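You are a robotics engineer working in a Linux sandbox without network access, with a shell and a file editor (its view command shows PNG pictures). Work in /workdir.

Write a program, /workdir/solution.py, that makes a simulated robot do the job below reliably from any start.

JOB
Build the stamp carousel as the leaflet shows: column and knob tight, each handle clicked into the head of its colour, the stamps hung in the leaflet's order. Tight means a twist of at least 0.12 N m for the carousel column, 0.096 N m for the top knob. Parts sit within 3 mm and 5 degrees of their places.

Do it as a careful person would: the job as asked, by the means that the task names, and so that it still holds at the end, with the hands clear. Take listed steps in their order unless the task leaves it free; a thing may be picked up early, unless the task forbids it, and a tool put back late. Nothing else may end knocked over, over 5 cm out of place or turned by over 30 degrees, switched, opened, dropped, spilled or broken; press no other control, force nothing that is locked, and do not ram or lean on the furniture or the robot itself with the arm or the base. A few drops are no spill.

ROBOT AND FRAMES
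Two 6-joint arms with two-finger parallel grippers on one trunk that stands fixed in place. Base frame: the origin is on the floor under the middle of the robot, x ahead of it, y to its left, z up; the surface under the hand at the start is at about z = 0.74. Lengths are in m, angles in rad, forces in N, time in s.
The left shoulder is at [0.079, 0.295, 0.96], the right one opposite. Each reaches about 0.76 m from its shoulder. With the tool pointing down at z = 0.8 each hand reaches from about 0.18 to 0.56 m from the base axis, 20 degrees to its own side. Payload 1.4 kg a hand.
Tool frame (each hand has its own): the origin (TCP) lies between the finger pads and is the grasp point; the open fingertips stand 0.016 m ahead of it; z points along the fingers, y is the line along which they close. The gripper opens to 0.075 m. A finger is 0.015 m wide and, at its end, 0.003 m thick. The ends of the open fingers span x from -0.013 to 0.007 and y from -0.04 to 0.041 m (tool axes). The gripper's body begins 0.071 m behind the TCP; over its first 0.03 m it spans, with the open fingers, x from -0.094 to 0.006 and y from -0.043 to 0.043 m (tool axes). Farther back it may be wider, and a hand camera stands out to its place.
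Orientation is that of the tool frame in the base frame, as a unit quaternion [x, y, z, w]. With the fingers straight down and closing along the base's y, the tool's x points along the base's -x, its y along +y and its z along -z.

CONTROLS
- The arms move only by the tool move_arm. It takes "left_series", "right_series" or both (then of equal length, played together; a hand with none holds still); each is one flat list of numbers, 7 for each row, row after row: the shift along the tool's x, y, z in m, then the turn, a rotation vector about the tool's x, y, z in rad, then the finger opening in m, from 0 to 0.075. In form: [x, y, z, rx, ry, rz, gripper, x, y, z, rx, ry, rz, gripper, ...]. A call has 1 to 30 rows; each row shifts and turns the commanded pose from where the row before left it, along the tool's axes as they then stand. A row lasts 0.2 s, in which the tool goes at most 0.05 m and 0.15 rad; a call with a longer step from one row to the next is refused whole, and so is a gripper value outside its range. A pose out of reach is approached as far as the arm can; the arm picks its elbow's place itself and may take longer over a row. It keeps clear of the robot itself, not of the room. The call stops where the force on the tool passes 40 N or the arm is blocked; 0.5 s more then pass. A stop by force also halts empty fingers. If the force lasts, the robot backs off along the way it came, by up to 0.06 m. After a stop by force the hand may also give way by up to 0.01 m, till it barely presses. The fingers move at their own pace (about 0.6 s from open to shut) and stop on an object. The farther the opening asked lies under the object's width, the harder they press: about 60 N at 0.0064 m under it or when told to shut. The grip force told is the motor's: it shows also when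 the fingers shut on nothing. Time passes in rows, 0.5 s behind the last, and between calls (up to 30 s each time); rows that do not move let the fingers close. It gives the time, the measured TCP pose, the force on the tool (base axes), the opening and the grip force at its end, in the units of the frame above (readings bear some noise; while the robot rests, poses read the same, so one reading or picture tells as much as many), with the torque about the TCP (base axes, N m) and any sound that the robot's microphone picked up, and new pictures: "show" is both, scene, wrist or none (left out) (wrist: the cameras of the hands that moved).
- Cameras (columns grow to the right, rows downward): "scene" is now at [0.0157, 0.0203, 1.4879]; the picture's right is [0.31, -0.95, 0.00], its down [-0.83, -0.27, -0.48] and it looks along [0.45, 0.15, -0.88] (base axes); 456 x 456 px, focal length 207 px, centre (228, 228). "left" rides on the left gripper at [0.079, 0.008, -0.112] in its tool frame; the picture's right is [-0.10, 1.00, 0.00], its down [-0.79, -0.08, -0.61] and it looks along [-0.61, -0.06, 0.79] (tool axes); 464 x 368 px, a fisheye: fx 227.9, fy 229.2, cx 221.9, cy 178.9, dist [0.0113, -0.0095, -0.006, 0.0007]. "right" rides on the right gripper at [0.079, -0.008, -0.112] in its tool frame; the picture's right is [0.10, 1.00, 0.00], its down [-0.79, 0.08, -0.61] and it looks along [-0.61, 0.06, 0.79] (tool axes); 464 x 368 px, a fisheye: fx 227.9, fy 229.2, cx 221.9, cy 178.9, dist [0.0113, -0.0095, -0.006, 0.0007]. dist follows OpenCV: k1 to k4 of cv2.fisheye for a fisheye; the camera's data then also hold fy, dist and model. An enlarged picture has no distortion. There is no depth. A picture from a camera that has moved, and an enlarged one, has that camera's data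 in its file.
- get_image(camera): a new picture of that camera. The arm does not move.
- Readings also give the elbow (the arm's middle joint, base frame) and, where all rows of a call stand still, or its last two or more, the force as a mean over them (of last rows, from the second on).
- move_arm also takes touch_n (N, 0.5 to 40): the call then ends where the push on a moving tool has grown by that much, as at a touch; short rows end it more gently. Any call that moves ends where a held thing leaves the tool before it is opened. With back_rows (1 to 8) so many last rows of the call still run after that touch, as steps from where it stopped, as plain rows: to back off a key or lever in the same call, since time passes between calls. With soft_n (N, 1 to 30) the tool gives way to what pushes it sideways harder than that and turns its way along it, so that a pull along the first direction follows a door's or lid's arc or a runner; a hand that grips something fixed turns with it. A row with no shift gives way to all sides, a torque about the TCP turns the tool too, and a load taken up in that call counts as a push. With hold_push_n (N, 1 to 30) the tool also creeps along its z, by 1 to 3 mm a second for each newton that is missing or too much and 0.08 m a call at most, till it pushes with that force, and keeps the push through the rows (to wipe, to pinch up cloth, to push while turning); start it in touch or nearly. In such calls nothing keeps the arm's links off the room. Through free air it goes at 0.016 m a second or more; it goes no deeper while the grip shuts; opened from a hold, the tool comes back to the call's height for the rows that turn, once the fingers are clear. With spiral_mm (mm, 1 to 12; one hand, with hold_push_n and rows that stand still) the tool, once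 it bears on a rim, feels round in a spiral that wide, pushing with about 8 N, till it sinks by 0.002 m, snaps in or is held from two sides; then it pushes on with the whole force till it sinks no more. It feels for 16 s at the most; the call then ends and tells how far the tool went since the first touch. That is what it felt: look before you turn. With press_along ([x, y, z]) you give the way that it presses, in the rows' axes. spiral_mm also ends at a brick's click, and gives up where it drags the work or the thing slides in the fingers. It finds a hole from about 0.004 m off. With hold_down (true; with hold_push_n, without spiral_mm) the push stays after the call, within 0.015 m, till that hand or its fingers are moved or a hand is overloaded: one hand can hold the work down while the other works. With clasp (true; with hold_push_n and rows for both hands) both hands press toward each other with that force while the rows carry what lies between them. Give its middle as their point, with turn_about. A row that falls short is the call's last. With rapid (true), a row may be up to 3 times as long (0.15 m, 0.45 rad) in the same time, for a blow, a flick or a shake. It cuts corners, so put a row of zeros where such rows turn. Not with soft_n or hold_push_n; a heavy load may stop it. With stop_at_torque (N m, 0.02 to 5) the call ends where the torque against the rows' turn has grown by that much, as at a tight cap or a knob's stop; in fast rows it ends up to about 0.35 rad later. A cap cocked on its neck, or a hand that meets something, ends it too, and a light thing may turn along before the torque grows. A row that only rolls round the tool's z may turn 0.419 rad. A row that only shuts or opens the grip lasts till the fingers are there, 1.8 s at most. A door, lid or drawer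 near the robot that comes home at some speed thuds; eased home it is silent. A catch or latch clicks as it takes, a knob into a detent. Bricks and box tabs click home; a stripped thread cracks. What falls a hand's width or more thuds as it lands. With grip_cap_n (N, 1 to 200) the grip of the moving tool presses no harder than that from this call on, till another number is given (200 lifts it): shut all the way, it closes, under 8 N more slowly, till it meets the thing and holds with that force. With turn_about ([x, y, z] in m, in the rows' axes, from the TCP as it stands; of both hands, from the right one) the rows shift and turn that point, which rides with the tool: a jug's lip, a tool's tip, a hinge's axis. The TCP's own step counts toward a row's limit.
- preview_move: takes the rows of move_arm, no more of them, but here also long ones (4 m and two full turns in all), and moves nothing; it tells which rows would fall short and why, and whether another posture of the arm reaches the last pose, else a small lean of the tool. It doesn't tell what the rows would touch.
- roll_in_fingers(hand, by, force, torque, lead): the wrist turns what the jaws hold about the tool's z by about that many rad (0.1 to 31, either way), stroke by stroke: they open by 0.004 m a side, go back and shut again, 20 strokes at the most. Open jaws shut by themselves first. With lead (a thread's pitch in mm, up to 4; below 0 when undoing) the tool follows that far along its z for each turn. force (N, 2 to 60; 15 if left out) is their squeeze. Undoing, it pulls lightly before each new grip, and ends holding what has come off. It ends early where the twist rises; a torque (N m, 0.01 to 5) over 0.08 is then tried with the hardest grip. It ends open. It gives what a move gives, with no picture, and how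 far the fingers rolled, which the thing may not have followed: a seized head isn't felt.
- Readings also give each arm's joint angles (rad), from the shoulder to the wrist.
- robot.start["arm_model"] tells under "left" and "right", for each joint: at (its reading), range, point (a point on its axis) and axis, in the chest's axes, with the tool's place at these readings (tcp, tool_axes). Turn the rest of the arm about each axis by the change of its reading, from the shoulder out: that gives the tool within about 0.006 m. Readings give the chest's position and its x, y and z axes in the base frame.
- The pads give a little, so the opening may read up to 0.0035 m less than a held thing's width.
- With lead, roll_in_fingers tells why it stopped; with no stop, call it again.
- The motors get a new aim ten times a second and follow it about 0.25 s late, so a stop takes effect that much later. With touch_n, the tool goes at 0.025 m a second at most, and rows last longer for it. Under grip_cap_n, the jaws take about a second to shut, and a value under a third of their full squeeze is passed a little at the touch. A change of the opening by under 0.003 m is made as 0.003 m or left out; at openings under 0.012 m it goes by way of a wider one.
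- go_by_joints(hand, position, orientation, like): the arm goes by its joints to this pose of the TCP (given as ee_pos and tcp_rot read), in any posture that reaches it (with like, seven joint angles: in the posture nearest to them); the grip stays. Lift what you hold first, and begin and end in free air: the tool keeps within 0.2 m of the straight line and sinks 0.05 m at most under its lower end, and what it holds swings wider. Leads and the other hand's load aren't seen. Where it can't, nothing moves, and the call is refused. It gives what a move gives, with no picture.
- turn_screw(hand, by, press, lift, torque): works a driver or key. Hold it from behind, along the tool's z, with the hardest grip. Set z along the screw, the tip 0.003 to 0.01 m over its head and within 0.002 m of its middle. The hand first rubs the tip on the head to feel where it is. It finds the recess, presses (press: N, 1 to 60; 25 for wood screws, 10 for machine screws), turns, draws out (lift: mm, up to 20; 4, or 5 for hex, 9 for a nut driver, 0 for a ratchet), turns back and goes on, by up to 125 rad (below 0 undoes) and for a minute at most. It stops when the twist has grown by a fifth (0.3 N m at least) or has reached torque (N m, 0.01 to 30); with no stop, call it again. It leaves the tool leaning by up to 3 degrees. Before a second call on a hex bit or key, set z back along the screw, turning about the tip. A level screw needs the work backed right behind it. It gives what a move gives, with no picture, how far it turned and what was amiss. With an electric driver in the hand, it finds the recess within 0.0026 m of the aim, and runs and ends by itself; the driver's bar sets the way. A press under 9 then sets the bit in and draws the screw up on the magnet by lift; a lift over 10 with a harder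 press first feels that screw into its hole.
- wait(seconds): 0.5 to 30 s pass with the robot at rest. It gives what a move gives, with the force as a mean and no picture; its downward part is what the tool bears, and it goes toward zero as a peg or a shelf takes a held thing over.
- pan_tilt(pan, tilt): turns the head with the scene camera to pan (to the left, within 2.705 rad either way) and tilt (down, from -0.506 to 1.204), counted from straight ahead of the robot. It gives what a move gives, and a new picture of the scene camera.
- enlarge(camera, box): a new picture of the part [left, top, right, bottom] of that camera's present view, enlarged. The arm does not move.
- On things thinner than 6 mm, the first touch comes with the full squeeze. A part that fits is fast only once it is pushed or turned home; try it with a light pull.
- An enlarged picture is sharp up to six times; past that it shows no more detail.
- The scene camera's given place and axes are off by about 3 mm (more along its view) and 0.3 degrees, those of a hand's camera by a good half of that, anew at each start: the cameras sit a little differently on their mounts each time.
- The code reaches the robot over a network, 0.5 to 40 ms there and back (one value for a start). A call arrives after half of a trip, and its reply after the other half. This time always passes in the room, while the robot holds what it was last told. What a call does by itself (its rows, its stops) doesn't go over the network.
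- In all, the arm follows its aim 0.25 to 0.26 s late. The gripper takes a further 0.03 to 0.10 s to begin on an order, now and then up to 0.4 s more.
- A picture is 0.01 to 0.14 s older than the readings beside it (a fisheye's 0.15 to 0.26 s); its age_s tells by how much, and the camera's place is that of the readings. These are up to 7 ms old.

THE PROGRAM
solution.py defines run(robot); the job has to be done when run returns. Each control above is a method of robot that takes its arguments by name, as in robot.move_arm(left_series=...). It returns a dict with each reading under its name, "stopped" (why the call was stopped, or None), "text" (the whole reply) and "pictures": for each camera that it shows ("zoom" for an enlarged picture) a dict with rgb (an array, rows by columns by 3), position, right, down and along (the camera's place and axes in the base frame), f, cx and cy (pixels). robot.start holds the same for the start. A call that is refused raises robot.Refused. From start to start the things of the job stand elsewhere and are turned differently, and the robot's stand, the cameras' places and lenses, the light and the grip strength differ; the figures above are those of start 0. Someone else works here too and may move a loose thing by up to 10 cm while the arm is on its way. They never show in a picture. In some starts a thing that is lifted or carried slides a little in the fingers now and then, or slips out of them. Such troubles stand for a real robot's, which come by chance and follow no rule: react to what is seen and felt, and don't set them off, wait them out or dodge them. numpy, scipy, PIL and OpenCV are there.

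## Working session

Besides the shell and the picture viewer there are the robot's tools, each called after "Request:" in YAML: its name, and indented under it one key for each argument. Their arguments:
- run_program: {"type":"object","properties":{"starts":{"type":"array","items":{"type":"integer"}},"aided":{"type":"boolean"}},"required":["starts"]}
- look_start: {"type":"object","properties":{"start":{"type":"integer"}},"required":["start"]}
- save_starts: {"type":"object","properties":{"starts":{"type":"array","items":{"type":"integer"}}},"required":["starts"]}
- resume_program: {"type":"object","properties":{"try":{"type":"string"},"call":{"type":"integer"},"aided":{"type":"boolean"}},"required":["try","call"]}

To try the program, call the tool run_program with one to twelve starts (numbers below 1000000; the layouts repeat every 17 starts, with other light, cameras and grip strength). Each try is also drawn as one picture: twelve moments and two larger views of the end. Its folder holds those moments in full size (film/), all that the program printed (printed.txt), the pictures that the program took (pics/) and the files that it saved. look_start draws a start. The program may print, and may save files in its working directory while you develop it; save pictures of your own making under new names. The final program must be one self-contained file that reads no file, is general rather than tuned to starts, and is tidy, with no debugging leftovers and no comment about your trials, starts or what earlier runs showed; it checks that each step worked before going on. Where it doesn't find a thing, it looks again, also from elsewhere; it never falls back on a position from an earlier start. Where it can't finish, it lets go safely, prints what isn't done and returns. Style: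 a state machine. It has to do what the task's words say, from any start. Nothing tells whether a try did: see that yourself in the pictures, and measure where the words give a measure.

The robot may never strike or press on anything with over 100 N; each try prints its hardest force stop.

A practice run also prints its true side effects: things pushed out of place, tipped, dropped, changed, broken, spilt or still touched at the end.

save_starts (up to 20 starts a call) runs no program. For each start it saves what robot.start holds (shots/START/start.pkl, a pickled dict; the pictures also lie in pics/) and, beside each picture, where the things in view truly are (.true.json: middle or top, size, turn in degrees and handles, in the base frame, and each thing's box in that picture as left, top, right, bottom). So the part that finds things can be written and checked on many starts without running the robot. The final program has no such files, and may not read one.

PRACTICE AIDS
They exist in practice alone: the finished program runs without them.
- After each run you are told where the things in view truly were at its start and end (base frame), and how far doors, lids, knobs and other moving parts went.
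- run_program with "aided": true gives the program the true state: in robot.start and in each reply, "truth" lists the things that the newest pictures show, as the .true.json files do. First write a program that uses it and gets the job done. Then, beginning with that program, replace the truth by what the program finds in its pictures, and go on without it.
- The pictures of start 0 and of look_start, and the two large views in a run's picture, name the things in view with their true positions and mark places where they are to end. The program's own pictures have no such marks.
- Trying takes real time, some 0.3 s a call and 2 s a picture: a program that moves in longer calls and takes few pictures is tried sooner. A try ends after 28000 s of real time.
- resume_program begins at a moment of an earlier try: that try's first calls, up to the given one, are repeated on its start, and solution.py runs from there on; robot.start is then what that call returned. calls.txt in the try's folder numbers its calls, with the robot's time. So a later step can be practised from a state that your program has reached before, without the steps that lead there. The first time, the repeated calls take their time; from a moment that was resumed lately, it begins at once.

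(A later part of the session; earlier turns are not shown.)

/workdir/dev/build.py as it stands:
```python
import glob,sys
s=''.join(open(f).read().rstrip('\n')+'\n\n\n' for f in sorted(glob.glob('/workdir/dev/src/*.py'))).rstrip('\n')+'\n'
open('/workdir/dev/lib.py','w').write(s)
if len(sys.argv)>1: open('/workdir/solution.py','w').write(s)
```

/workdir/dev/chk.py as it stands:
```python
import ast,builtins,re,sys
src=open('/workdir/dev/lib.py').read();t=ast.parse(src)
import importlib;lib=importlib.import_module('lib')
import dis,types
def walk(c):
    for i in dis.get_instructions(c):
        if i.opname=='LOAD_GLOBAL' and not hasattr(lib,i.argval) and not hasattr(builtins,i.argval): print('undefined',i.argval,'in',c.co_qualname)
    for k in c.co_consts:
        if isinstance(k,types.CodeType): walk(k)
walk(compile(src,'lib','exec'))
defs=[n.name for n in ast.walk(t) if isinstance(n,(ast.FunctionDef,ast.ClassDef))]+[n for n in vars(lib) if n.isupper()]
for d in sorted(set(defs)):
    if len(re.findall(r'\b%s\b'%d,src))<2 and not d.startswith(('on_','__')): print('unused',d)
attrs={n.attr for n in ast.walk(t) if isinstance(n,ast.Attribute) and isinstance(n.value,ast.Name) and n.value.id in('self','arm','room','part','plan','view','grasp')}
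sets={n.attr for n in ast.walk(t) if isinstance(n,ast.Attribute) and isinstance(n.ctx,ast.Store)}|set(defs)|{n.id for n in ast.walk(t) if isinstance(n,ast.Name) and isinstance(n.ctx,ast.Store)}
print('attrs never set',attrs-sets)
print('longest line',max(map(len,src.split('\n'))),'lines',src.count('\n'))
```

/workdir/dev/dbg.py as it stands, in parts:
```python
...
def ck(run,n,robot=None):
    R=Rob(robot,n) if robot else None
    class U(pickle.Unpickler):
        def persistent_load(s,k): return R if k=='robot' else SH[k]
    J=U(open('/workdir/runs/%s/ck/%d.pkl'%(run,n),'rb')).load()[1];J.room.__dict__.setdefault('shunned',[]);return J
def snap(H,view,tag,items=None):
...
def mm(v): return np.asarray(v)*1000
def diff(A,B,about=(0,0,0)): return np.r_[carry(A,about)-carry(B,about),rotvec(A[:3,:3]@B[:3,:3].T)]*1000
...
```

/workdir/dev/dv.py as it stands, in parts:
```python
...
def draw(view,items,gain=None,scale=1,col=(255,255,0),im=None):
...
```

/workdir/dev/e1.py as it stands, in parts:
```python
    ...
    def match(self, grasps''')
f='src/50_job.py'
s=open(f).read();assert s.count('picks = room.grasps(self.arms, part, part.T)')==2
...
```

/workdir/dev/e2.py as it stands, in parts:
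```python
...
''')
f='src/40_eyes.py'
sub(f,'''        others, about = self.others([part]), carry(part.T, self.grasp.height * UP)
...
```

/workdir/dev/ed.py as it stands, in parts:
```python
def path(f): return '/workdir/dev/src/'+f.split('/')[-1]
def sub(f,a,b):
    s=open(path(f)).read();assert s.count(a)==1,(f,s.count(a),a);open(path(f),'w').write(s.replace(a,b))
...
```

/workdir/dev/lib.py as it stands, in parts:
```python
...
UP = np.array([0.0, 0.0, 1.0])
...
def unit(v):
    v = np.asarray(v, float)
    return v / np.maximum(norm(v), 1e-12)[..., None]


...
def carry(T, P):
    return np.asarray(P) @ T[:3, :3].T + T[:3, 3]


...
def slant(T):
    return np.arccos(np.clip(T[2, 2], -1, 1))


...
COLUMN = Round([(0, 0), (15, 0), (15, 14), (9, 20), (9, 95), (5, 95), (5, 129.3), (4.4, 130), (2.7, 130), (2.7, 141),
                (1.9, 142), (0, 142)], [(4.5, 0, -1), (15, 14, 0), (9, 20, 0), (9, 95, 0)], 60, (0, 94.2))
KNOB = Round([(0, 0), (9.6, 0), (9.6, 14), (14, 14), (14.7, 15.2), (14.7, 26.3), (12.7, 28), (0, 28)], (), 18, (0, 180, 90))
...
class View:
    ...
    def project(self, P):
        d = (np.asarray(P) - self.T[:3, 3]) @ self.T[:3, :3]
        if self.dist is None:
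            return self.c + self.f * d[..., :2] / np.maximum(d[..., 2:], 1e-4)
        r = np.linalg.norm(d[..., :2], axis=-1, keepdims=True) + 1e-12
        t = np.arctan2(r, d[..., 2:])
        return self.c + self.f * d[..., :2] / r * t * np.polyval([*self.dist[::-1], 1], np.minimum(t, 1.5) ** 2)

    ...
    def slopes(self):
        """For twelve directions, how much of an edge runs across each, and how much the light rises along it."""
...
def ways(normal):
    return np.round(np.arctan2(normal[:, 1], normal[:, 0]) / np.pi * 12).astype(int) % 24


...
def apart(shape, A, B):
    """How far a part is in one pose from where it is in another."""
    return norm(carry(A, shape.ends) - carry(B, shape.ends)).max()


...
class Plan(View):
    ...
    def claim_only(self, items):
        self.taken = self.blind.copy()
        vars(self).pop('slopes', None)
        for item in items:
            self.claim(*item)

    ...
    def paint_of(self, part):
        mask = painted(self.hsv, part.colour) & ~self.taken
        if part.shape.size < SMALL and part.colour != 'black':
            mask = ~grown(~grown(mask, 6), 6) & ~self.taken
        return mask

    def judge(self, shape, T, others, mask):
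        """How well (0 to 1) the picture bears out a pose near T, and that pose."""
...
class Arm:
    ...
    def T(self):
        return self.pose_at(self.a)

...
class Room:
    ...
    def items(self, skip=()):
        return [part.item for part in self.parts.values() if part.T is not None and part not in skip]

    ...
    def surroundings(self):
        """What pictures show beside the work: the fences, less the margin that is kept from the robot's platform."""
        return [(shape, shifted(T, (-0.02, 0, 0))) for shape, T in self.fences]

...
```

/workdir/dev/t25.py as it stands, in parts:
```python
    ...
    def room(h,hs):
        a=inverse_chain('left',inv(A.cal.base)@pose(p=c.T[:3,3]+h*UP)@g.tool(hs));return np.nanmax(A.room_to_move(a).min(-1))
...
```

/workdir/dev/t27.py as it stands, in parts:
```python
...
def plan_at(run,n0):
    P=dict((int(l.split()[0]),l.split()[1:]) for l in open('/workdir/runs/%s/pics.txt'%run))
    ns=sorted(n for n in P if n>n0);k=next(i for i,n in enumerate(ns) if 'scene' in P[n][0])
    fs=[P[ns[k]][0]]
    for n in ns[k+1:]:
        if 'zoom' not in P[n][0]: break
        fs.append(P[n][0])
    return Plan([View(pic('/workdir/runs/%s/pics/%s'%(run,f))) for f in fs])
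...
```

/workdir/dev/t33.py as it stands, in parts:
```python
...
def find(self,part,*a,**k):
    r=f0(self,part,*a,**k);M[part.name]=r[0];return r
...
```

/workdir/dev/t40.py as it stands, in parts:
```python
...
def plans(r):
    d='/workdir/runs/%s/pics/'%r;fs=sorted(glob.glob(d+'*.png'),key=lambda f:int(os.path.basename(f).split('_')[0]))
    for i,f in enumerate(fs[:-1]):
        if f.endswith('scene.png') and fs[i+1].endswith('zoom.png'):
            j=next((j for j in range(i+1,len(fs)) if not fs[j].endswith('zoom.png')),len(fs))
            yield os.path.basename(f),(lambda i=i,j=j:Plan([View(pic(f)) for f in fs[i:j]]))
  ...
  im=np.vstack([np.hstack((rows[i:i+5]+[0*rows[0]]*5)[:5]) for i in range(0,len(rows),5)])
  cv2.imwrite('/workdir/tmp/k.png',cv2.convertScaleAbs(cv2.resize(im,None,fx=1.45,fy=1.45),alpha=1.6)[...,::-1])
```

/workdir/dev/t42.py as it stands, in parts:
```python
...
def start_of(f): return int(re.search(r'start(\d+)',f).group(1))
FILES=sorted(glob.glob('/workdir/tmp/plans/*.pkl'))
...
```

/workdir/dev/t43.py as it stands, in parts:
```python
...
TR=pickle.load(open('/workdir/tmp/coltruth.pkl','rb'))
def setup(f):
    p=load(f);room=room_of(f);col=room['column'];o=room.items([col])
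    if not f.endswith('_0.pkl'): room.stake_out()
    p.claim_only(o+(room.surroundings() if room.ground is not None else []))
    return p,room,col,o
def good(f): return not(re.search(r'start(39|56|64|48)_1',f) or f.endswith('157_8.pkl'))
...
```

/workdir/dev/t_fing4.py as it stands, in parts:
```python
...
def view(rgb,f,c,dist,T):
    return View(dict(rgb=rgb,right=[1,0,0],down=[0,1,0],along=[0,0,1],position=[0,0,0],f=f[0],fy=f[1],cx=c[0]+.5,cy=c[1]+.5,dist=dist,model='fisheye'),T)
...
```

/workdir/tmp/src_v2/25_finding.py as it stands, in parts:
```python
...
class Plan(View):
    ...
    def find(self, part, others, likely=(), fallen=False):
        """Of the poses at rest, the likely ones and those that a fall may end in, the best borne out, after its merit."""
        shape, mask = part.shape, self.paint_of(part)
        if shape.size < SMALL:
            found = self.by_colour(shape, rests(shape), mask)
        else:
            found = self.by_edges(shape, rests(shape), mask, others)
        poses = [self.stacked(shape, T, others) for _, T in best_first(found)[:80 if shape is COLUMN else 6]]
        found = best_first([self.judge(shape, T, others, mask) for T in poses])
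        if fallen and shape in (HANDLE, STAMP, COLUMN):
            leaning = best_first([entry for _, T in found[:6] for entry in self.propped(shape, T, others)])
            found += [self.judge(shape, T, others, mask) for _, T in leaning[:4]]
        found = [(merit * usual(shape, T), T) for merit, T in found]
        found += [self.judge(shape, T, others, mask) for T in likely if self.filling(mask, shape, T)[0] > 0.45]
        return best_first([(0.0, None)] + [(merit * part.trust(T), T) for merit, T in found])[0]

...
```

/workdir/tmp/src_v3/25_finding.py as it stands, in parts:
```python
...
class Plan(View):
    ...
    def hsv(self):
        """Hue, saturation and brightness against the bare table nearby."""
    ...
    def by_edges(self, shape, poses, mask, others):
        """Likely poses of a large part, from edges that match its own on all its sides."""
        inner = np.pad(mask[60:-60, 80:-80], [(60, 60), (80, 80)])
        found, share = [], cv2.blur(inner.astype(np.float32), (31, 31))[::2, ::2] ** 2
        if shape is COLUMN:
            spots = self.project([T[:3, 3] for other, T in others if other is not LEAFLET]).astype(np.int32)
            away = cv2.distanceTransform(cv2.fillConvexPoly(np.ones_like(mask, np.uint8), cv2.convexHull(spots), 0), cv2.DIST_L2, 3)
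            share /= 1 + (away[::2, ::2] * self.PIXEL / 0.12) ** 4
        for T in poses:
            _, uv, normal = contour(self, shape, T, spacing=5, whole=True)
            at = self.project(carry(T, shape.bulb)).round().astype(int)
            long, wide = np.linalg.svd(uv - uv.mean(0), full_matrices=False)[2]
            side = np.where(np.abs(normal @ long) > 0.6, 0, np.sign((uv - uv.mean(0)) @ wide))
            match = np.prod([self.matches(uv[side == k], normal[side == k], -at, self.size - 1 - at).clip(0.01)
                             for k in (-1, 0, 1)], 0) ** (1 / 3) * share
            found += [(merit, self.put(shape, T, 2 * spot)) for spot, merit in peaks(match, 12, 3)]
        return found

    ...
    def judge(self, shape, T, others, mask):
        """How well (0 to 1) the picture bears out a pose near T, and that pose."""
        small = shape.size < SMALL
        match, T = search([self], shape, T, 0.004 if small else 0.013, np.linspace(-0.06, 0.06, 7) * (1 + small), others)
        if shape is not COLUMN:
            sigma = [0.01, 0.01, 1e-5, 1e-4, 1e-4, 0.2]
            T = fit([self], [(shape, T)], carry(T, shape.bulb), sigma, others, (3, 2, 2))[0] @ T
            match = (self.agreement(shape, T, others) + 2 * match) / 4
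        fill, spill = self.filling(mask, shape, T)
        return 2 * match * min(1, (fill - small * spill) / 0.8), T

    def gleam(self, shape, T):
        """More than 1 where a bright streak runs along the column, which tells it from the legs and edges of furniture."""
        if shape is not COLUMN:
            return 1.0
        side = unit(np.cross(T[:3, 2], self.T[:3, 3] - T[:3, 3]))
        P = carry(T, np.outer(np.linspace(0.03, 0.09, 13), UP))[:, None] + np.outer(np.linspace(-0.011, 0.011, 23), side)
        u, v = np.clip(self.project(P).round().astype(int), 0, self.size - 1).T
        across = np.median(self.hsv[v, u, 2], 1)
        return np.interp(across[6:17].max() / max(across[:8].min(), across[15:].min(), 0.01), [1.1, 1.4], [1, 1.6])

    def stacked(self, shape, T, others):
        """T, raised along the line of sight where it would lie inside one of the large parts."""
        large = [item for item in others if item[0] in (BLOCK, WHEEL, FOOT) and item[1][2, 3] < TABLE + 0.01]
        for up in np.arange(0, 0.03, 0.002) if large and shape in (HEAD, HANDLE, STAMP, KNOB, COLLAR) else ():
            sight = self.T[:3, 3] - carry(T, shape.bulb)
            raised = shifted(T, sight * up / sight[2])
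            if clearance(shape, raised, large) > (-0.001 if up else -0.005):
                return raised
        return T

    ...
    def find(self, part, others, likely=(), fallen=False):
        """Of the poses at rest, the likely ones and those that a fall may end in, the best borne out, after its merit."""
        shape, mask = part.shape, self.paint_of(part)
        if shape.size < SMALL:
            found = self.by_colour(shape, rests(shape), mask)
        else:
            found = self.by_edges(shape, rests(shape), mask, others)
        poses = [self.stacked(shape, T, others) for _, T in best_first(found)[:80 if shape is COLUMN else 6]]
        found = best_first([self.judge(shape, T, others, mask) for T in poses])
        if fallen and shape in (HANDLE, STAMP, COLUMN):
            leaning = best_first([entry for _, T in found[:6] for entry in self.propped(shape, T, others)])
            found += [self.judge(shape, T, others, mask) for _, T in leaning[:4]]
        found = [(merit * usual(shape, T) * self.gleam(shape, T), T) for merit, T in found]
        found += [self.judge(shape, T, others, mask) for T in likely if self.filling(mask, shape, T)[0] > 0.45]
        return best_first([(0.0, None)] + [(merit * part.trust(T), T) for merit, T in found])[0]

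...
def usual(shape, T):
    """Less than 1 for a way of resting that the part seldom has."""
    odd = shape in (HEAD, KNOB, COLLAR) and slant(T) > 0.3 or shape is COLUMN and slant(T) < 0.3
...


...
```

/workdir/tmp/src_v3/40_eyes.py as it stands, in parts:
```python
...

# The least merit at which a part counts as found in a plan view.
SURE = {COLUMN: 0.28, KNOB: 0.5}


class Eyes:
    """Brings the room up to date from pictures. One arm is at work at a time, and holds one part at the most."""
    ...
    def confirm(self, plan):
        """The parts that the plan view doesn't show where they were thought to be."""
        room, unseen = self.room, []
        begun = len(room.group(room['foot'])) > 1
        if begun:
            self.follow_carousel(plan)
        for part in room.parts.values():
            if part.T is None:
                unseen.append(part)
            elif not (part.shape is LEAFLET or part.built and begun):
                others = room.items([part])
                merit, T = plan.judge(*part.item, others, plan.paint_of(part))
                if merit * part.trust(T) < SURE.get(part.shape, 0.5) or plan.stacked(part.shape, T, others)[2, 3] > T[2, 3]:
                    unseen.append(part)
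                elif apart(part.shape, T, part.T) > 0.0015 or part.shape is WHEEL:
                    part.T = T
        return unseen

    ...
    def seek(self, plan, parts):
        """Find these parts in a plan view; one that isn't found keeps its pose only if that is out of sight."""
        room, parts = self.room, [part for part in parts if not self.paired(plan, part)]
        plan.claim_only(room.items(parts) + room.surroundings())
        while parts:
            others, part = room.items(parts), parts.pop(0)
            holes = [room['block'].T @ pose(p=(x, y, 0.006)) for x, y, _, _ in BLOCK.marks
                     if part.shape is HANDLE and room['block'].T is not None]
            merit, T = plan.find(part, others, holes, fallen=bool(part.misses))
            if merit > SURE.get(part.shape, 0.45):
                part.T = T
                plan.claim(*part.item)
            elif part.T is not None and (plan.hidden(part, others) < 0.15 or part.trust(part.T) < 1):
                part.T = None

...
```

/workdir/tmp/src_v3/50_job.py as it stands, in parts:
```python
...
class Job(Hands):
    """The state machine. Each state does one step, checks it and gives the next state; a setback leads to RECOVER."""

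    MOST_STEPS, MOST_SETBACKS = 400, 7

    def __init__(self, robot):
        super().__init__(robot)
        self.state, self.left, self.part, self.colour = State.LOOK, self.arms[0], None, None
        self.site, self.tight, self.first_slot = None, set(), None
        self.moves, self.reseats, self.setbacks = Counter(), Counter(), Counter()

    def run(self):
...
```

```bash
cd /workdir/dev; cat ed.py; cat > e90.py <<'E'
from ed import *
import re
p='src/25_finding.py';s=open(p).read()
def rep(a,b):
    global s
    assert s.count(a)==1,a
    s=s.replace(a,b)
rep("""        found, share = [], cv2.blur(inner.astype(np.float32), (31, 31))[::2, ::2] ** 2
        if shape is COLUMN:
""","""        found, share = [], cv2.blur(inner.astype(np.float32), (31, 31))[::2, ::2] ** 2
        if shape is COLUMN:
""")
rep("""            share /= 1 + (away[::2, ::2] * self.PIXEL / 0.12) ** 4
""","""            share = np.minimum(2 * share, 1) / (1 + (away[::2, ::2] * self.PIXEL / 0.2) ** 4)
""")
rep("""        if shape is not COLUMN:
            sigma = [0.01, 0.01, 1e-5, 1e-4, 1e-4, 0.2]
""","""        if shape is COLUMN:
            match *= self.column_likeness(T)
        else:
            sigma = [0.01, 0.01, 1e-5, 1e-4, 1e-4, 0.2]
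""")
a=s.index("    def gleam(self");b=s.index("    def stacked(self")
s=s[:a]+'''    def column_likeness(self, T):
        """More than 1 where a bright streak runs along a column at T; less where edges run on past its ends, as furniture's do."""
        def across(layer, low, high):
            P = carry(T, np.outer(np.linspace(low, high, 15), UP))[:, None] + np.outer(np.linspace(-0.014, 0.014, 29), side)
            u, v = np.clip(self.project(P).round().astype(int), 0, self.size - 1).T
            return np.median(layer[v, u], 1)

        side = unit(np.cross(T[:3, 2], self.T[:3, 3] - T[:3, 3]))
        light = across(self.hsv[..., 2], 0.03, 0.09)
        streak = np.max(light[9:20] / np.maximum(light[4:15], light[14:25]).clip(0.01))
        way = (ways(np.diff(self.project(carry(T, COLUMN.ends)), axis=0))[0] + 6) % 12
        beyond = [across(self.slopes[way, 0], *span).max() for span in ((-0.05, -0.018), (0.16, 0.192))]
        return np.interp(streak, [1.05, 1.3], [1, 1.6]) * (1 - np.mean(beyond))

'''+s[b:]
rep("found = [(merit * usual(shape, T) * self.gleam(shape, T), T) for merit, T in found]","found = [(merit * usual(shape, T), T) for merit, T in found]")
open(p,'w').write(s)
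E
python3 e90.py && python3 build.py; ls ../runs/070_start123 ../runs/064_start89 | head -40; grep -l "put column" ../runs/*/log.txt | tr '\n' ' '; head -5 ../runs/070_start123/pics.txt
```

```text
def path(f): return '/workdir/dev/src/'+f.split('/')[-1]
def sub(f,a,b):
    s=open(path(f)).read();assert s.count(a)==1,(f,s.count(a),a);open(path(f),'w').write(s.replace(a,b))
def between(f,a,b,new):
    s=open(path(f)).read();assert s.count(a)==1,(f,s.count(a),a);i=s.index(a);j=s.index(b,i+1) if b else len(s)
    open(path(f),'w').write(s[:i]+new+s[j:])
../runs/064_start89:
calls.txt
ck
film
film.png
log.txt
moves.txt
pics
pics.txt
printed.txt
solution.py
v

../runs/070_start123:
calls.txt
ck
film
film.png
log.txt
moves.txt
pics
pics.txt
printed.txt
solution.py
v
../runs/046_start0/log.txt ../runs/047_start10/log.txt ../runs/047_start2/log.txt ../runs/047_start7/log.txt ../runs/050_start18/log.txt ../runs/050_start20/log.txt ../runs/050_start21/log.txt ../runs/050_start22/log.txt ../runs/050_start23/log.txt ../runs/050_start25/log.txt ../runs/052_start34/log.txt ../runs/052_start35/log.txt ../runs/052_start36/log.txt ../runs/052_start39/log.txt ../runs/052_start40/log.txt ../runs/052_start41/log.txt ../runs/052_start42/log.txt ../runs/052_start43/log.txt ../runs/052_start44/log.txt ../runs/052_start45/log.txt ../runs/052_start46/log.txt ../runs/052_start47/log.txt ../runs/056_start48/log.txt ../runs/056_start49/log.txt ../runs/056_start50/log.txt ../runs/056_start51/log.txt ../runs/056_start53/log.txt ../runs/056_start54/log.txt ../runs/056_start56/log.txt ../runs/056_start59/log.txt ../runs/056_start62/log.txt ../runs/056_start64/log.txt ../runs/057_start17/log.txt ../runs/057_start19/log.txt ../runs/057_start24/log.txt ../runs/057_start26/log.txt ../runs/057_start27/log.txt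 ../runs/057_start28/log.txt ../runs/057_start29/log.txt ../runs/057_start30/log.txt ../runs/057_start31/log.txt ../runs/057_start32/log.txt ../runs/057_start33/log.txt ../runs/057_start37/log.txt ../runs/058_start38/log.txt ../runs/058_start52/log.txt ../runs/058_start57/log.txt ../runs/058_start58/log.txt ../runs/058_start60/log.txt ../runs/058_start61/log.txt ../runs/058_start65/log.txt ../runs/058_start66/log.txt ../runs/058_start67/log.txt ../runs/058_start68/log.txt ../runs/058_start70/log.txt ../runs/058_start71/log.txt ../runs/063_start69/log.txt ../runs/063_start72/log.txt ../runs/063_start73/log.txt ../runs/063_start74/log.txt ../runs/063_start75/log.txt ../runs/063_start76/log.txt ../runs/063_start77/log.txt ../runs/063_start78/log.txt ../runs/063_start79/log.txt ../runs/063_start80/log.txt ../runs/063_start81/log.txt ../runs/063_start82/log.txt ../runs/064_start83/log.txt ../runs/064_start84/log.txt ../runs/064_start85/log.txt ../runs/064_start86/log.txt ../runs/064_start87/log.txt ../runs/064_start88/log.txt ../runs/064_start89/log.txt ../runs/064_start90/log.txt ../runs/064_start91/log.txt ../runs/064_start92/log.txt ../runs/064_start97/log.txt ../runs/064_start98/log.txt ../runs/068_start105/log.txt ../runs/068_start86/log.txt ../runs/070_start120/log.txt ../runs/070_start121/log.txt ../runs/070_start122/log.txt ../runs/070_start123/log.txt ../runs/070_start124/log.txt ../runs/070_start125/log.txt ../runs/070_start126/log.txt ../runs/070_start128/log.txt ../runs/070_start129/log.txt ../runs/070_start130/log.txt ../runs/070_start134/log.txt ../runs/070_start135/log.txt ../runs/073_start157/log.txt 7 000_left.png 000_right.png 000_scene.png 008_scene.png
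8 009_zoom.png
9 010_zoom.png
10 011_zoom.png
11 012_zoom.png
```

```bash
cd /workdir/dev; cat > t49.py <<'E'
"""later surveys with the column moved: confirm and find with the present code"""
from t40 import *
cv2.setNumThreads(1)
k,n=map(int,sys.argv[1:3])
runs=[r for r in sorted(os.listdir('/workdir/runs')) if r[:3] in('056','057','058','063','064','068','070','073') and os.path.isdir('/workdir/runs/%s/ck'%r)]
for r in runs[::-1][k::n]:
    sc={}
    for l in open('/workdir/runs/%s/pics.txt'%r):
        w=l.split()
        for x in w[1:]:
            if x.endswith('scene.png'): sc[int(w[0])]=x
    P=dict(plans(r));last=None
    for c in sorted(int(x[:-4]) for x in os.listdir('/workdir/runs/%s/ck'%r)):
        try: J=ck(r,c)
        except Exception as e: continue
        col=J.room['column']
        if col.built: break
        if J.state.name!='CHOOSE' or col.T is None: continue
        if last is None: last=col.T;continue
        if apart(COLUMN,last,col.T)<.02: continue
        last=col.T;name=sc[max(x for x in sc if x<=c)]
        if name not in P: continue
        p=P[name]();o=J.room.items([col]);col.misses=[]
        m,T=p.judge(COLUMN,col.T,o,p.paint_of(col));like=p.column_likeness(T)
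        p.claim_only(o+J.room.surroundings());m2,T2=p.find(col,o)
        print(r,c,'tilt %3.0f confirm %.2f (like %.2f) off %.0f | find %.2f off %.0f'%(np.degrees(slant(col.T)),m,like,mm(apart(COLUMN,T,col.T)),m2,mm(apart(COLUMN,T2,col.T))),flush=True)
E
(python3 t49.py 0 2 > ../tmp/r0.txt 2>&1 & python3 t49.py 1 2 > ../tmp/r1.txt 2>&1 ; wait); cat ../tmp/r0.txt ../tmp/r1.txt | wc -l; cat ../tmp/r0.txt ../tmp/r1.txt | sort -k6 -n | head -40;  cat ../tmp/r0.txt ../tmp/r1.txt | awk '$15>8'
```

```text
Still running in the background as job /tmp/bash_jobs.1000/393939a1f478 (pid 26036).
```

```bash
cd /workdir/dev; cmp ../solution.py ../tmp/solution_v3.py && echo "solution.py is still v3"; cat /tmp/bash_jobs.1000/393939a1f478/stdout; cat /tmp/bash_jobs.1000/393939a1f478/stderr
```

```text
solution.py is still v3
101
057_start24 255 tilt  94 confirm 0.08 (like 0.97) off 16 | find 0.29 off 259
057_start24 152 tilt  94 confirm 0.10 (like 0.93) off 15 | find 0.29 off 352
057_start24 230 tilt  94 confirm 0.11 (like 0.85) off 12 | find 0.29 off 356
058_start52 149 tilt  94 confirm 0.32 (like 0.93) off 0 | find 0.32 off 1
064_start86 160 tilt   0 confirm 0.36 (like 0.72) off 0 | find 0.24 off 563
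068_start86 165 tilt   0 confirm 0.39 (like 0.85) off 1 | find 0.24 off 676
070_start124 83 tilt   0 confirm 0.39 (like 0.87) off 1 | find 0.32 off 1
056_start56 64 tilt   0 confirm 0.41 (like 0.82) off 0 | find 0.38 off 1
063_start79 132 tilt   0 confirm 0.42 (like 0.82) off 0 | find 0.34 off 0
056_start54 148 tilt   0 confirm 0.44 (like 0.82) off 0 | find 0.41 off 1
063_start73 80 tilt   0 confirm 0.44 (like 0.83) off 0 | find 0.35 off 0
064_start90 81 tilt   0 confirm 0.44 (like 0.91) off 1 | find 0.36 off 1
057_start37 156 tilt   0 confirm 0.45 (like 0.91) off 0 | find 0.41 off 1
056_start62 121 tilt   0 confirm 0.47 (like 0.96) off 0 | find 0.34 off 0
070_start130 104 tilt   0 confirm 0.48 (like 0.96) off 0 | find 0.41 off 0
056_start59 229 tilt   0 confirm 0.51 (like 0.97) off 0 | find 0.42 off 0
056_start64 65 tilt   0 confirm 0.51 (like 0.87) off 0 | find 0.39 off 1
057_start27 153 tilt   0 confirm 0.51 (like 0.98) off 0 | find 0.43 off 1
057_start31 80 tilt   0 confirm 0.51 (like 0.98) off 1 | find 0.33 off 1
063_start69 167 tilt   0 confirm 0.51 (like 0.92) off 1 | find 0.35 off 1
063_start75 132 tilt   0 confirm 0.51 (like 0.97) off 0 | find 0.42 off 1
063_start82 84 tilt   0 confirm 0.51 (like 0.96) off 1 | find 0.38 off 1
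058_start57 155 tilt   0 confirm 0.52 (like 0.99) off 1 | find 0.45 off 1
058_start58 101 tilt   0 confirm 0.52 (like 0.97) off 0 | find 0.42 off 0
058_start67 126 tilt   0 confirm 0.52 (like 0.94) off 0 | find 0.42 off 0
064_start89 76 tilt   0 confirm 0.52 (like 0.94) off 1 | find 0.39 off 1
056_start59 204 tilt  94 confirm 0.53 (like 1.21) off 1 | find 0.53 off 1
057_start17 100 tilt   0 confirm 0.53 (like 0.88) off 1 | find 0.49 off 1
057_start26 158 tilt   0 confirm 0.53 (like 0.98) off 0 | find 0.43 off 1
058_start38 74 tilt   0 confirm 0.53 (like 0.99) off 1 | find 0.43 off 1
058_start65 77 tilt   0 confirm 0.53 (like 0.98) off 0 | find 0.36 off 0
058_start70 189 tilt   0 confirm 0.53 (like 0.99) off 0 | find 0.44 off 1
063_start69 229 tilt   0 confirm 0.53 (like 1.00) off 0 | find 0.45 off 1
070_start120 221 tilt   0 confirm 0.53 (like 0.99) off 0 | find 0.36 off 1
056_start51 91 tilt   0 confirm 0.54 (like 0.89) off 0 | find 0.47 off 0
057_start19 167 tilt   0 confirm 0.54 (like 0.97) off 1 | find 0.44 off 1
057_start28 100 tilt   0 confirm 0.54 (like 0.98) off 0 | find 0.39 off 0
057_start32 108 tilt   0 confirm 0.54 (like 0.99) off 0 | find 0.43 off 0
058_start68 106 tilt   0 confirm 0.54 (like 0.92) off 0 | find 0.44 off 0
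063_start72 81 tilt   0 confirm 0.54 (like 0.99) off 0 | find 0.44 off 1
057_start24 152 tilt  94 confirm 0.10 (like 0.93) off 15 | find 0.29 off 352
057_start24 230 tilt  94 confirm 0.11 (like 0.85) off 12 | find 0.29 off 356
057_start24 255 tilt  94 confirm 0.08 (like 0.97) off 16 | find 0.29 off 259
068_start86 165 tilt   0 confirm 0.39 (like 0.85) off 1 | find 0.24 off 676
064_start86 160 tilt   0 confirm 0.36 (like 0.72) off 0 | find 0.24 off 563
```

```bash
cd /workdir/dev; cat > t50.py <<'E'
from t40 import *
tiles=[]
for r,c in (('057_start24',152),('057_start24',230),('057_start24',255),('064_start86',160),('068_start86',165),('058_start52',149)):
    sc={}
    for l in open('/workdir/runs/%s/pics.txt'%r):
        w=l.split()
        for x in w[1:]:
            if x.endswith('scene.png'): sc[int(w[0])]=x
    J=ck(r,c);col=J.room['column'];p=dict(plans(r))[sc[max(x for x in sc if x<=c)]]()
    u,v=p.project(carry(col.T,.07*UP)).astype(int)
    im=np.pad(draw(p,[col.item],scale=1),[(300,300),(300,300),(0,0)])[v:v+600,u:u+600].copy()
    cv2.putText(im,'%s %d'%(r,c),(4,22),0,.7,(0,255,0),2);tiles.append(im)
cv2.imwrite('/workdir/tmp/k.png',np.vstack([np.hstack(tiles[:3]),np.hstack(tiles[3:])])[...,::-1])
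E
python3 t50.py; cat ../runs/057_start24/printed.txt | head -20
```

```text
[106] Setback: the left arm stopped: stopped in row 6 (left hand): the held thing left the tool; the commanded pose is now the measured one
[134] Setback: the left arm stopped: stopped in row 22 (left hand): the held thing left the tool; the commanded pose is now the measured one
[154] Setback: the left arm stopped: a pose is out of reach
[178] Setback: the fingers did not close well on the column
[197] Setback: the left arm stopped: a pose is out of reach
[215] Setback: the column is not where it was
[238] Setback: the fingers did not close well on the column
[256] Not done: column, wheel, collar, knob, red stamp, orange stamp, yellow stamp, green stamp, blue stamp, purple stamp
calls 256 robot 591 s real 994 s
```

View /workdir/tmp/k.png

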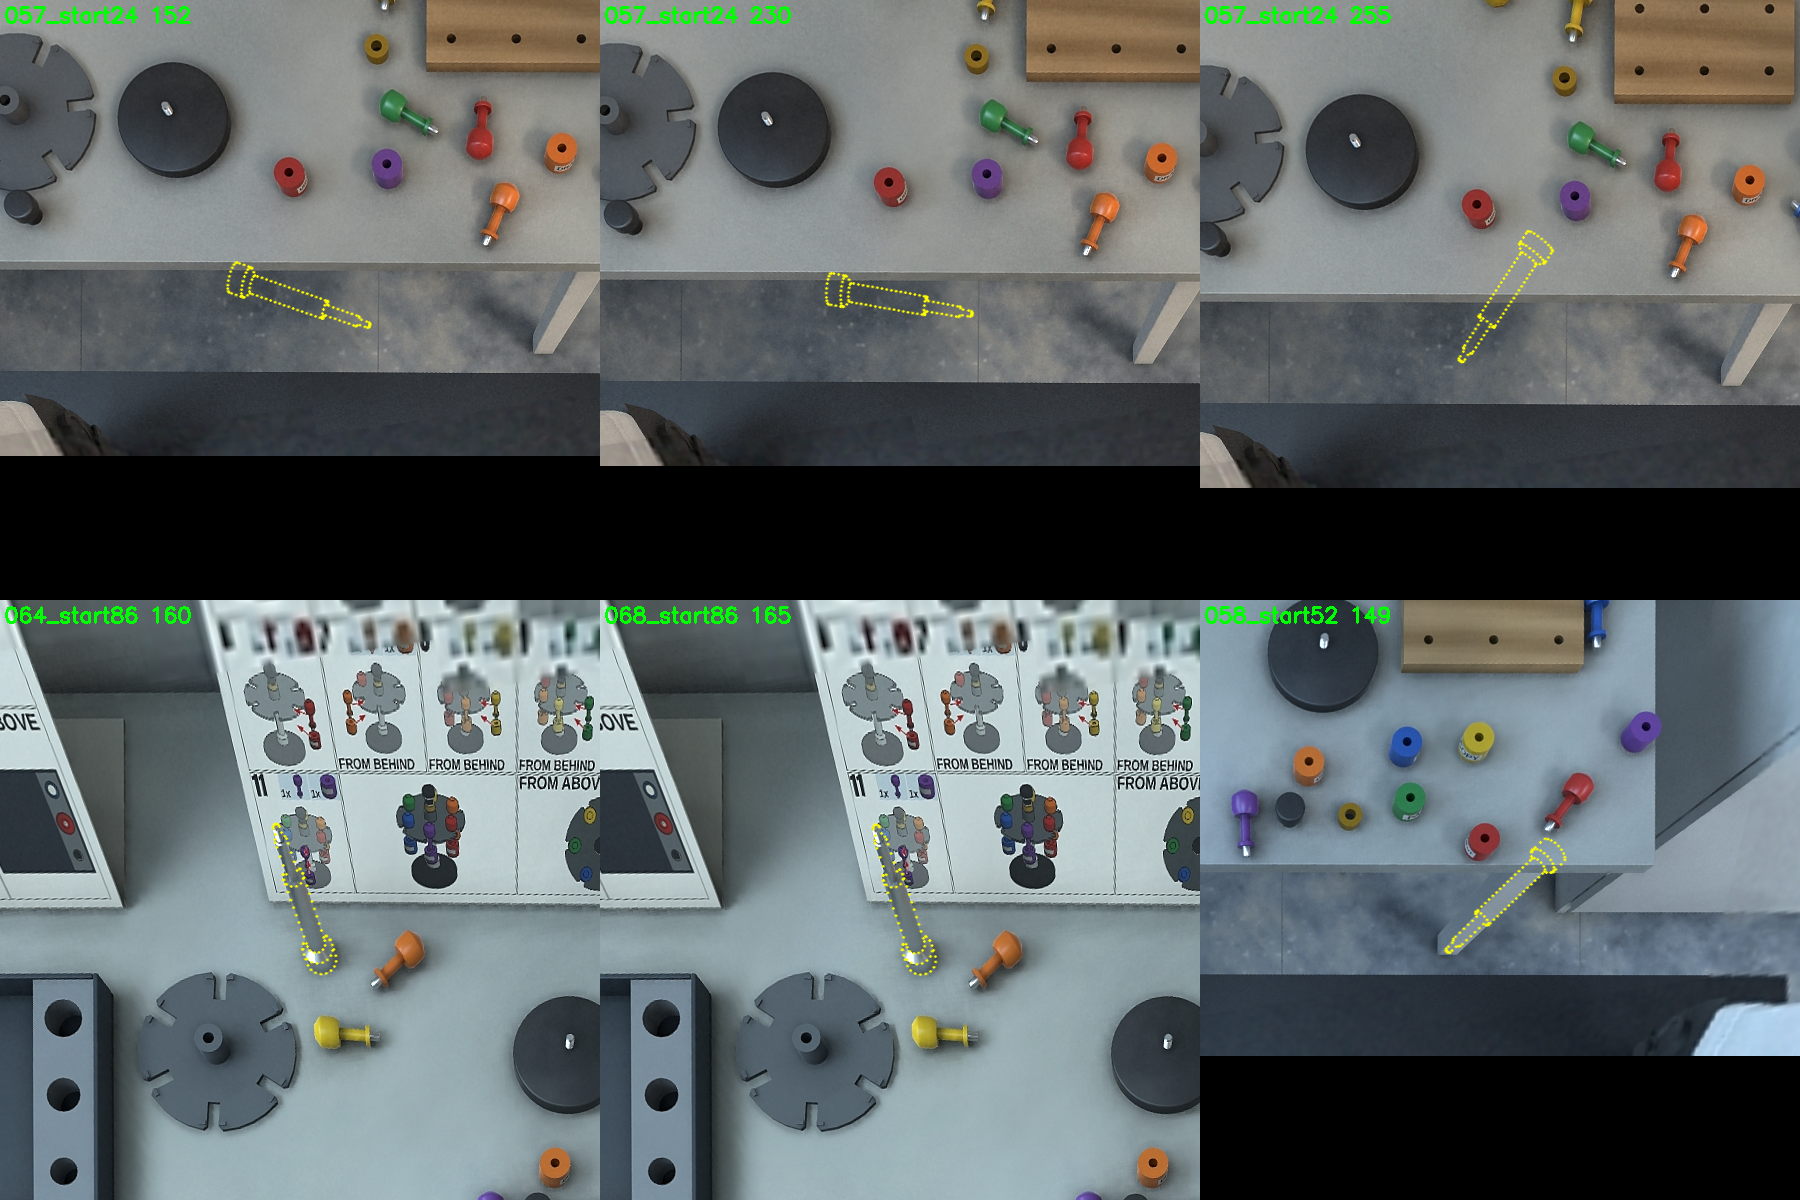

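```bash
cd /workdir/dev; grep -n "SURE" src/*.py; grep -n "column" ../runs/058_start52/log.txt | sed -n 1,30p | cut -c1-150; cat > e91.py <<'E'
from ed import *
sub('40_eyes.py',"""
# The least merit at which a part counts as found in a plan view.
SURE = {COLUMN: 0.28, KNOB: 0.5}

""","""

def sure(shape, T, otherwise):
    \"\"\"The least merit at which a part counts as found in a plan view. The column mirrors the table, most of all when it stands.\"\"\"
    if shape is COLUMN:
        return 0.28 if slant(T) < 0.3 else 0.35
    return 0.5 if shape is KNOB else otherwise

""")
sub('40_eyes.py',"< SURE.get(part.shape, 0.5) or","< sure(part.shape, T, 0.5) or")
sub('40_eyes.py',"if merit > SURE.get(part.shape, 0.45):","if T is not None and merit > sure(part.shape, T, 0.45):")
sub('50_job.py',"MOST_STEPS, MOST_SETBACKS = 400, 7","MOST_STEPS, MOST_SETBACKS = 400, 9")
E
python3 e91.py && python3 build.py && sed -n 1,20p src/40_eyes.py
cat > t51.py <<'E'
"""the real code on the cached surveys"""
from t43 import *
k,n=map(int,sys.argv[1:3])
for f in [f for f in FILES if good(f) and (not f.endswith('_0.pkl') or start_of(f)%17==4)][::-1][k::n]:
    p,room,col,o=setup(f);m,T=p.find(col,o)
    print(os.path.basename(f),start_of(f)%17,'%.2f %.1f'%(m,mm(apart(COLUMN,T,TR[f]))),flush=True)
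E
(python3 t51.py 0 2 > ../tmp/r0.txt 2>&1 & python3 t51.py 1 2 > ../tmp/r1.txt 2>&1 ; wait); cat ../tmp/r0.txt ../tmp/r1.txt | wc -l; cat ../tmp/r0.txt ../tmp/r1.txt | sort -k3 -n | head -5; echo; cat ../tmp/r0.txt ../tmp/r1.txt | sort -k4 -n | tail -12; echo; grep -h start157 ../tmp/r0.txt ../tmp/r1.txt
```

```text
src/40_eyes.py:8:SURE = {COLUMN: 0.28, KNOB: 0.5}
src/40_eyes.py:80:                if merit * part.trust(T) < SURE.get(part.shape, 0.5) or plan.stacked(part.shape, T, others)[2, 3] > T[2, 3]:
src/40_eyes.py:106:            if merit > SURE.get(part.shape, 0.45):
2:== [2] LOOK ['column']  robot 2 s, real 1 s
3:== [14] CALIBRATE ['column']  robot 10 s, real 126 s
16:== [39] LOOK ['column']  robot 110 s, real 265 s
17:  [49] confirm moved column [ 0.  0.  0. 20.]
18:== [49] CLEAR_SITE ['column']  robot 118 s, real 280 s
30:== [64] LOOK ['column']  robot 154 s, real 326 s
31:== [74] CLEAR_SITE ['column']  robot 160 s, real 339 s
43:== [89] LOOK ['column']  robot 194 s, real 382 s
44:== [100] CLEAR_SITE ['column']  robot 204 s, real 397 s
56:== [116] LOOK ['column']  robot 239 s, real 434 s
57:== [126] CLEAR_SITE ['column']  robot 246 s, real 447 s
58:  [126] take column left grip 1 lean -55 merit -0.79 at [355.7 223.6 751.6]
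60:  [128] sight column 0.79 [-1.1  1.  -0.  -2. ]
64:  [134] put column at [333.1  80.7 800. ]
69:== [136] RECOVER ['column']  robot 272 s, real 473 s
70:== [139] LOOK ['column']  robot 277 s, real 477 s
71:  [149] sought column: (array([ 262.4, -227.4,  751.6]), 'tilt 94', None)
72:== [149] SLIDE_FOOT ['column']  robot 282 s, real 500 s
81:== [171] LOOK ['column']  robot 345 s, real 567 s
82:== [181] MOUNT ['column']  robot 350 s, real 581 s
83:  [181] take column right grip 2 lean -95 merit -0.68 at [ 262.4 -227.4  751.6]
85:  [183] sight column 0.54 [ 6.4 -5.4  0.   7.5]
89:!! [189] Setback: the fingers did not close well on the column
90:== [189] RECOVER ['column']  robot 380 s, real 615 s
91:== [191] LOOK ['column']  robot 384 s, real 618 s
92:  [201] confirm moved column [ -6.    4.8   0.  -20. ]
93:== [201] MOUNT ['column']  robot 388 s, real 631 s
94:  [201] take column right grip 2 lean 85 merit -1.04 at [ 262.8 -228.1  751.6]
96:  [204] sight column 0.50 [ -5.9   3.6   0.  -51.4]
100:!! [213] Setback: the fingers did not close well on the column
# ---------------------------------------------------------------- keeping track of the table

# How far a part may be from where it is thought to be, along and about each axis, at rest and when it leans on something.
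LEVEL, LEANING = [0.004, 0.004, 1e-4, 1e-3, 1e-3, 0.08], [0.004, 0.004, 0.002, 0.08, 0.08, 0.08]
SQUARE = np.array([(1, 1, 0), (1, -1, 0), (-1, 1, 0), (-1, -1, 0)])


def sure(shape, T, otherwise):
    """The least merit at which a part counts as found in a plan view. The column mirrors the table, most of all when it stands."""
    if shape is COLUMN:
        return 0.28 if slant(T) < 0.3 else 0.35
    return 0.5 if shape is KNOB else otherwise


class Eyes:
    """Brings the room up to date from pictures. One arm is at work at a time, and holds one part at the most."""

    def __init__(self, robot):
        self.robot, self.room = robot, Room()
        self.arms = [Arm(robot, side) for side in ('left', 'right')]
Still running in the background as job /tmp/bash_jobs.1000/153bf3b2ed37 (pid 26169).
```

```bash
tail -28 /tmp/bash_jobs.1000/153bf3b2ed37/stdout; cd /workdir/dev; python3 build.py x && python3 chk.py; cp ../solution.py ../tmp/solution_v4.py; rm -rf ../tmp/src_v4; cp -r src ../tmp/src_v4; diff ../tmp/solution_v3.py ../solution.py
```

```text
072_start158_1.pkl 5 0.49 0.0
063_start74_1.pkl 6 0.50 1.3
056_start59_1.pkl 8 0.52 0.8
063_start76_1.pkl 8 0.52 0.8

072_start157_7.pkl 4 0.65 2.6
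056_start55_0.pkl 4 0.63 2.7
056_start55_1.pkl 4 0.62 2.7
072_start157_2.pkl 4 0.67 2.7
072_start157_3.pkl 4 0.64 2.8
058_start71_1.pkl 3 0.65 2.9
064_start85_1.pkl 0 0.65 3.1
064_start91_1.pkl 6 0.55 3.5
056_start51_1.pkl 0 0.59 4.0
064_start90_1.pkl 5 0.56 4.2
057_start17_1.pkl 0 0.70 6.5
064_start84_1.pkl 16 0.64 7.1

073_start157_1.pkl 4 0.66 1.1
072_start157_7.pkl 4 0.65 2.6
072_start157_5.pkl 4 0.64 0.9
072_start157_3.pkl 4 0.64 2.8
072_start157_1.pkl 4 0.67 0.6
073_start157_0.pkl 4 0.68 0.6
072_start157_6.pkl 4 0.65 0.9
072_start157_4.pkl 4 0.66 0.9
072_start157_2.pkl 4 0.67 2.7
072_start157_0.pkl 4 0.67 0.6
attrs never set set()
longest line 146 lines 2355
789c789
<             share /= 1 + (away[::2, ::2] * self.PIXEL / 0.12) ** 4
---
>             share = np.minimum(2 * share, 1) / (1 + (away[::2, ::2] * self.PIXEL / 0.2) ** 4)
810c810,812
<         if shape is not COLUMN:
---
>         if shape is COLUMN:
>             match *= self.column_likeness(T)
>         else:
817,820c819,825
<     def gleam(self, shape, T):
<         """More than 1 where a bright streak runs along the column, which tells it from the legs and edges of furniture."""
<         if shape is not COLUMN:
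<             return 1.0
---
>     def column_likeness(self, T):
>         """More than 1 where a bright streak runs along a column at T; less where edges run on past its ends, as furniture's do."""
>         def across(layer, low, high):
>             P = carry(T, np.outer(np.linspace(low, high, 15), UP))[:, None] + np.outer(np.linspace(-0.014, 0.014, 29), side)
>             u, v = np.clip(self.project(P).round().astype(int), 0, self.size - 1).T
>             return np.median(layer[v, u], 1)
> 
822,825c827,831
<         P = carry(T, np.outer(np.linspace(0.03, 0.09, 13), UP))[:, None] + np.outer(np.linspace(-0.011, 0.011, 23), side)
<         u, v = np.clip(self.project(P).round().astype(int), 0, self.size - 1).T
<         across = np.median(self.hsv[v, u, 2], 1)
<         return np.interp(across[6:17].max() / max(across[:8].min(), across[15:].min(), 0.01), [1.1, 1.4], [1, 1.6])
---
>         light = across(self.hsv[..., 2], 0.03, 0.09)
>         streak = np.max(light[9:20] / np.maximum(light[4:15], light[14:25]).clip(0.01))
>         way = (ways(np.diff(self.project(carry(T, COLUMN.ends)), axis=0))[0] + 6) % 12
>         beyond = [across(self.slopes[way, 0], *span).max() for span in ((-0.05, -0.018), (0.16, 0.192))]
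>         return np.interp(streak, [1.05, 1.3], [1, 1.6]) * (1 - np.mean(beyond))
867c873
<         found = [(merit * usual(shape, T) * self.gleam(shape, T), T) for merit, T in found]
---
>         found = [(merit * usual(shape, T), T) for merit, T in found]
1452,1453c1458,1463
< # The least merit at which a part counts as found in a plan view.
< SURE = {COLUMN: 0.28, KNOB: 0.5}
---
> 
> def sure(shape, T, otherwise):
>     """The least merit at which a part counts as found in a plan view. The column mirrors the table, most of all when it stands."""
>     if shape is COLUMN:
>         return 0.28 if slant(T) < 0.3 else 0.35
>     return 0.5 if shape is KNOB else otherwise
1525c1535
<                 if merit * part.trust(T) < SURE.get(part.shape, 0.5) or plan.stacked(part.shape, T, others)[2, 3] > T[2, 3]:
---
>                 if merit * part.trust(T) < sure(part.shape, T, 0.5) or plan.stacked(part.shape, T, others)[2, 3] > T[2, 3]:
1551c1561
<             if merit > SURE.get(part.shape, 0.45):
---
>             if T is not None and merit > sure(part.shape, T, 0.45):
2005c2015
<     MOST_STEPS, MOST_SETBACKS = 400, 7
---
>     MOST_STEPS, MOST_SETBACKS = 400, 9
```

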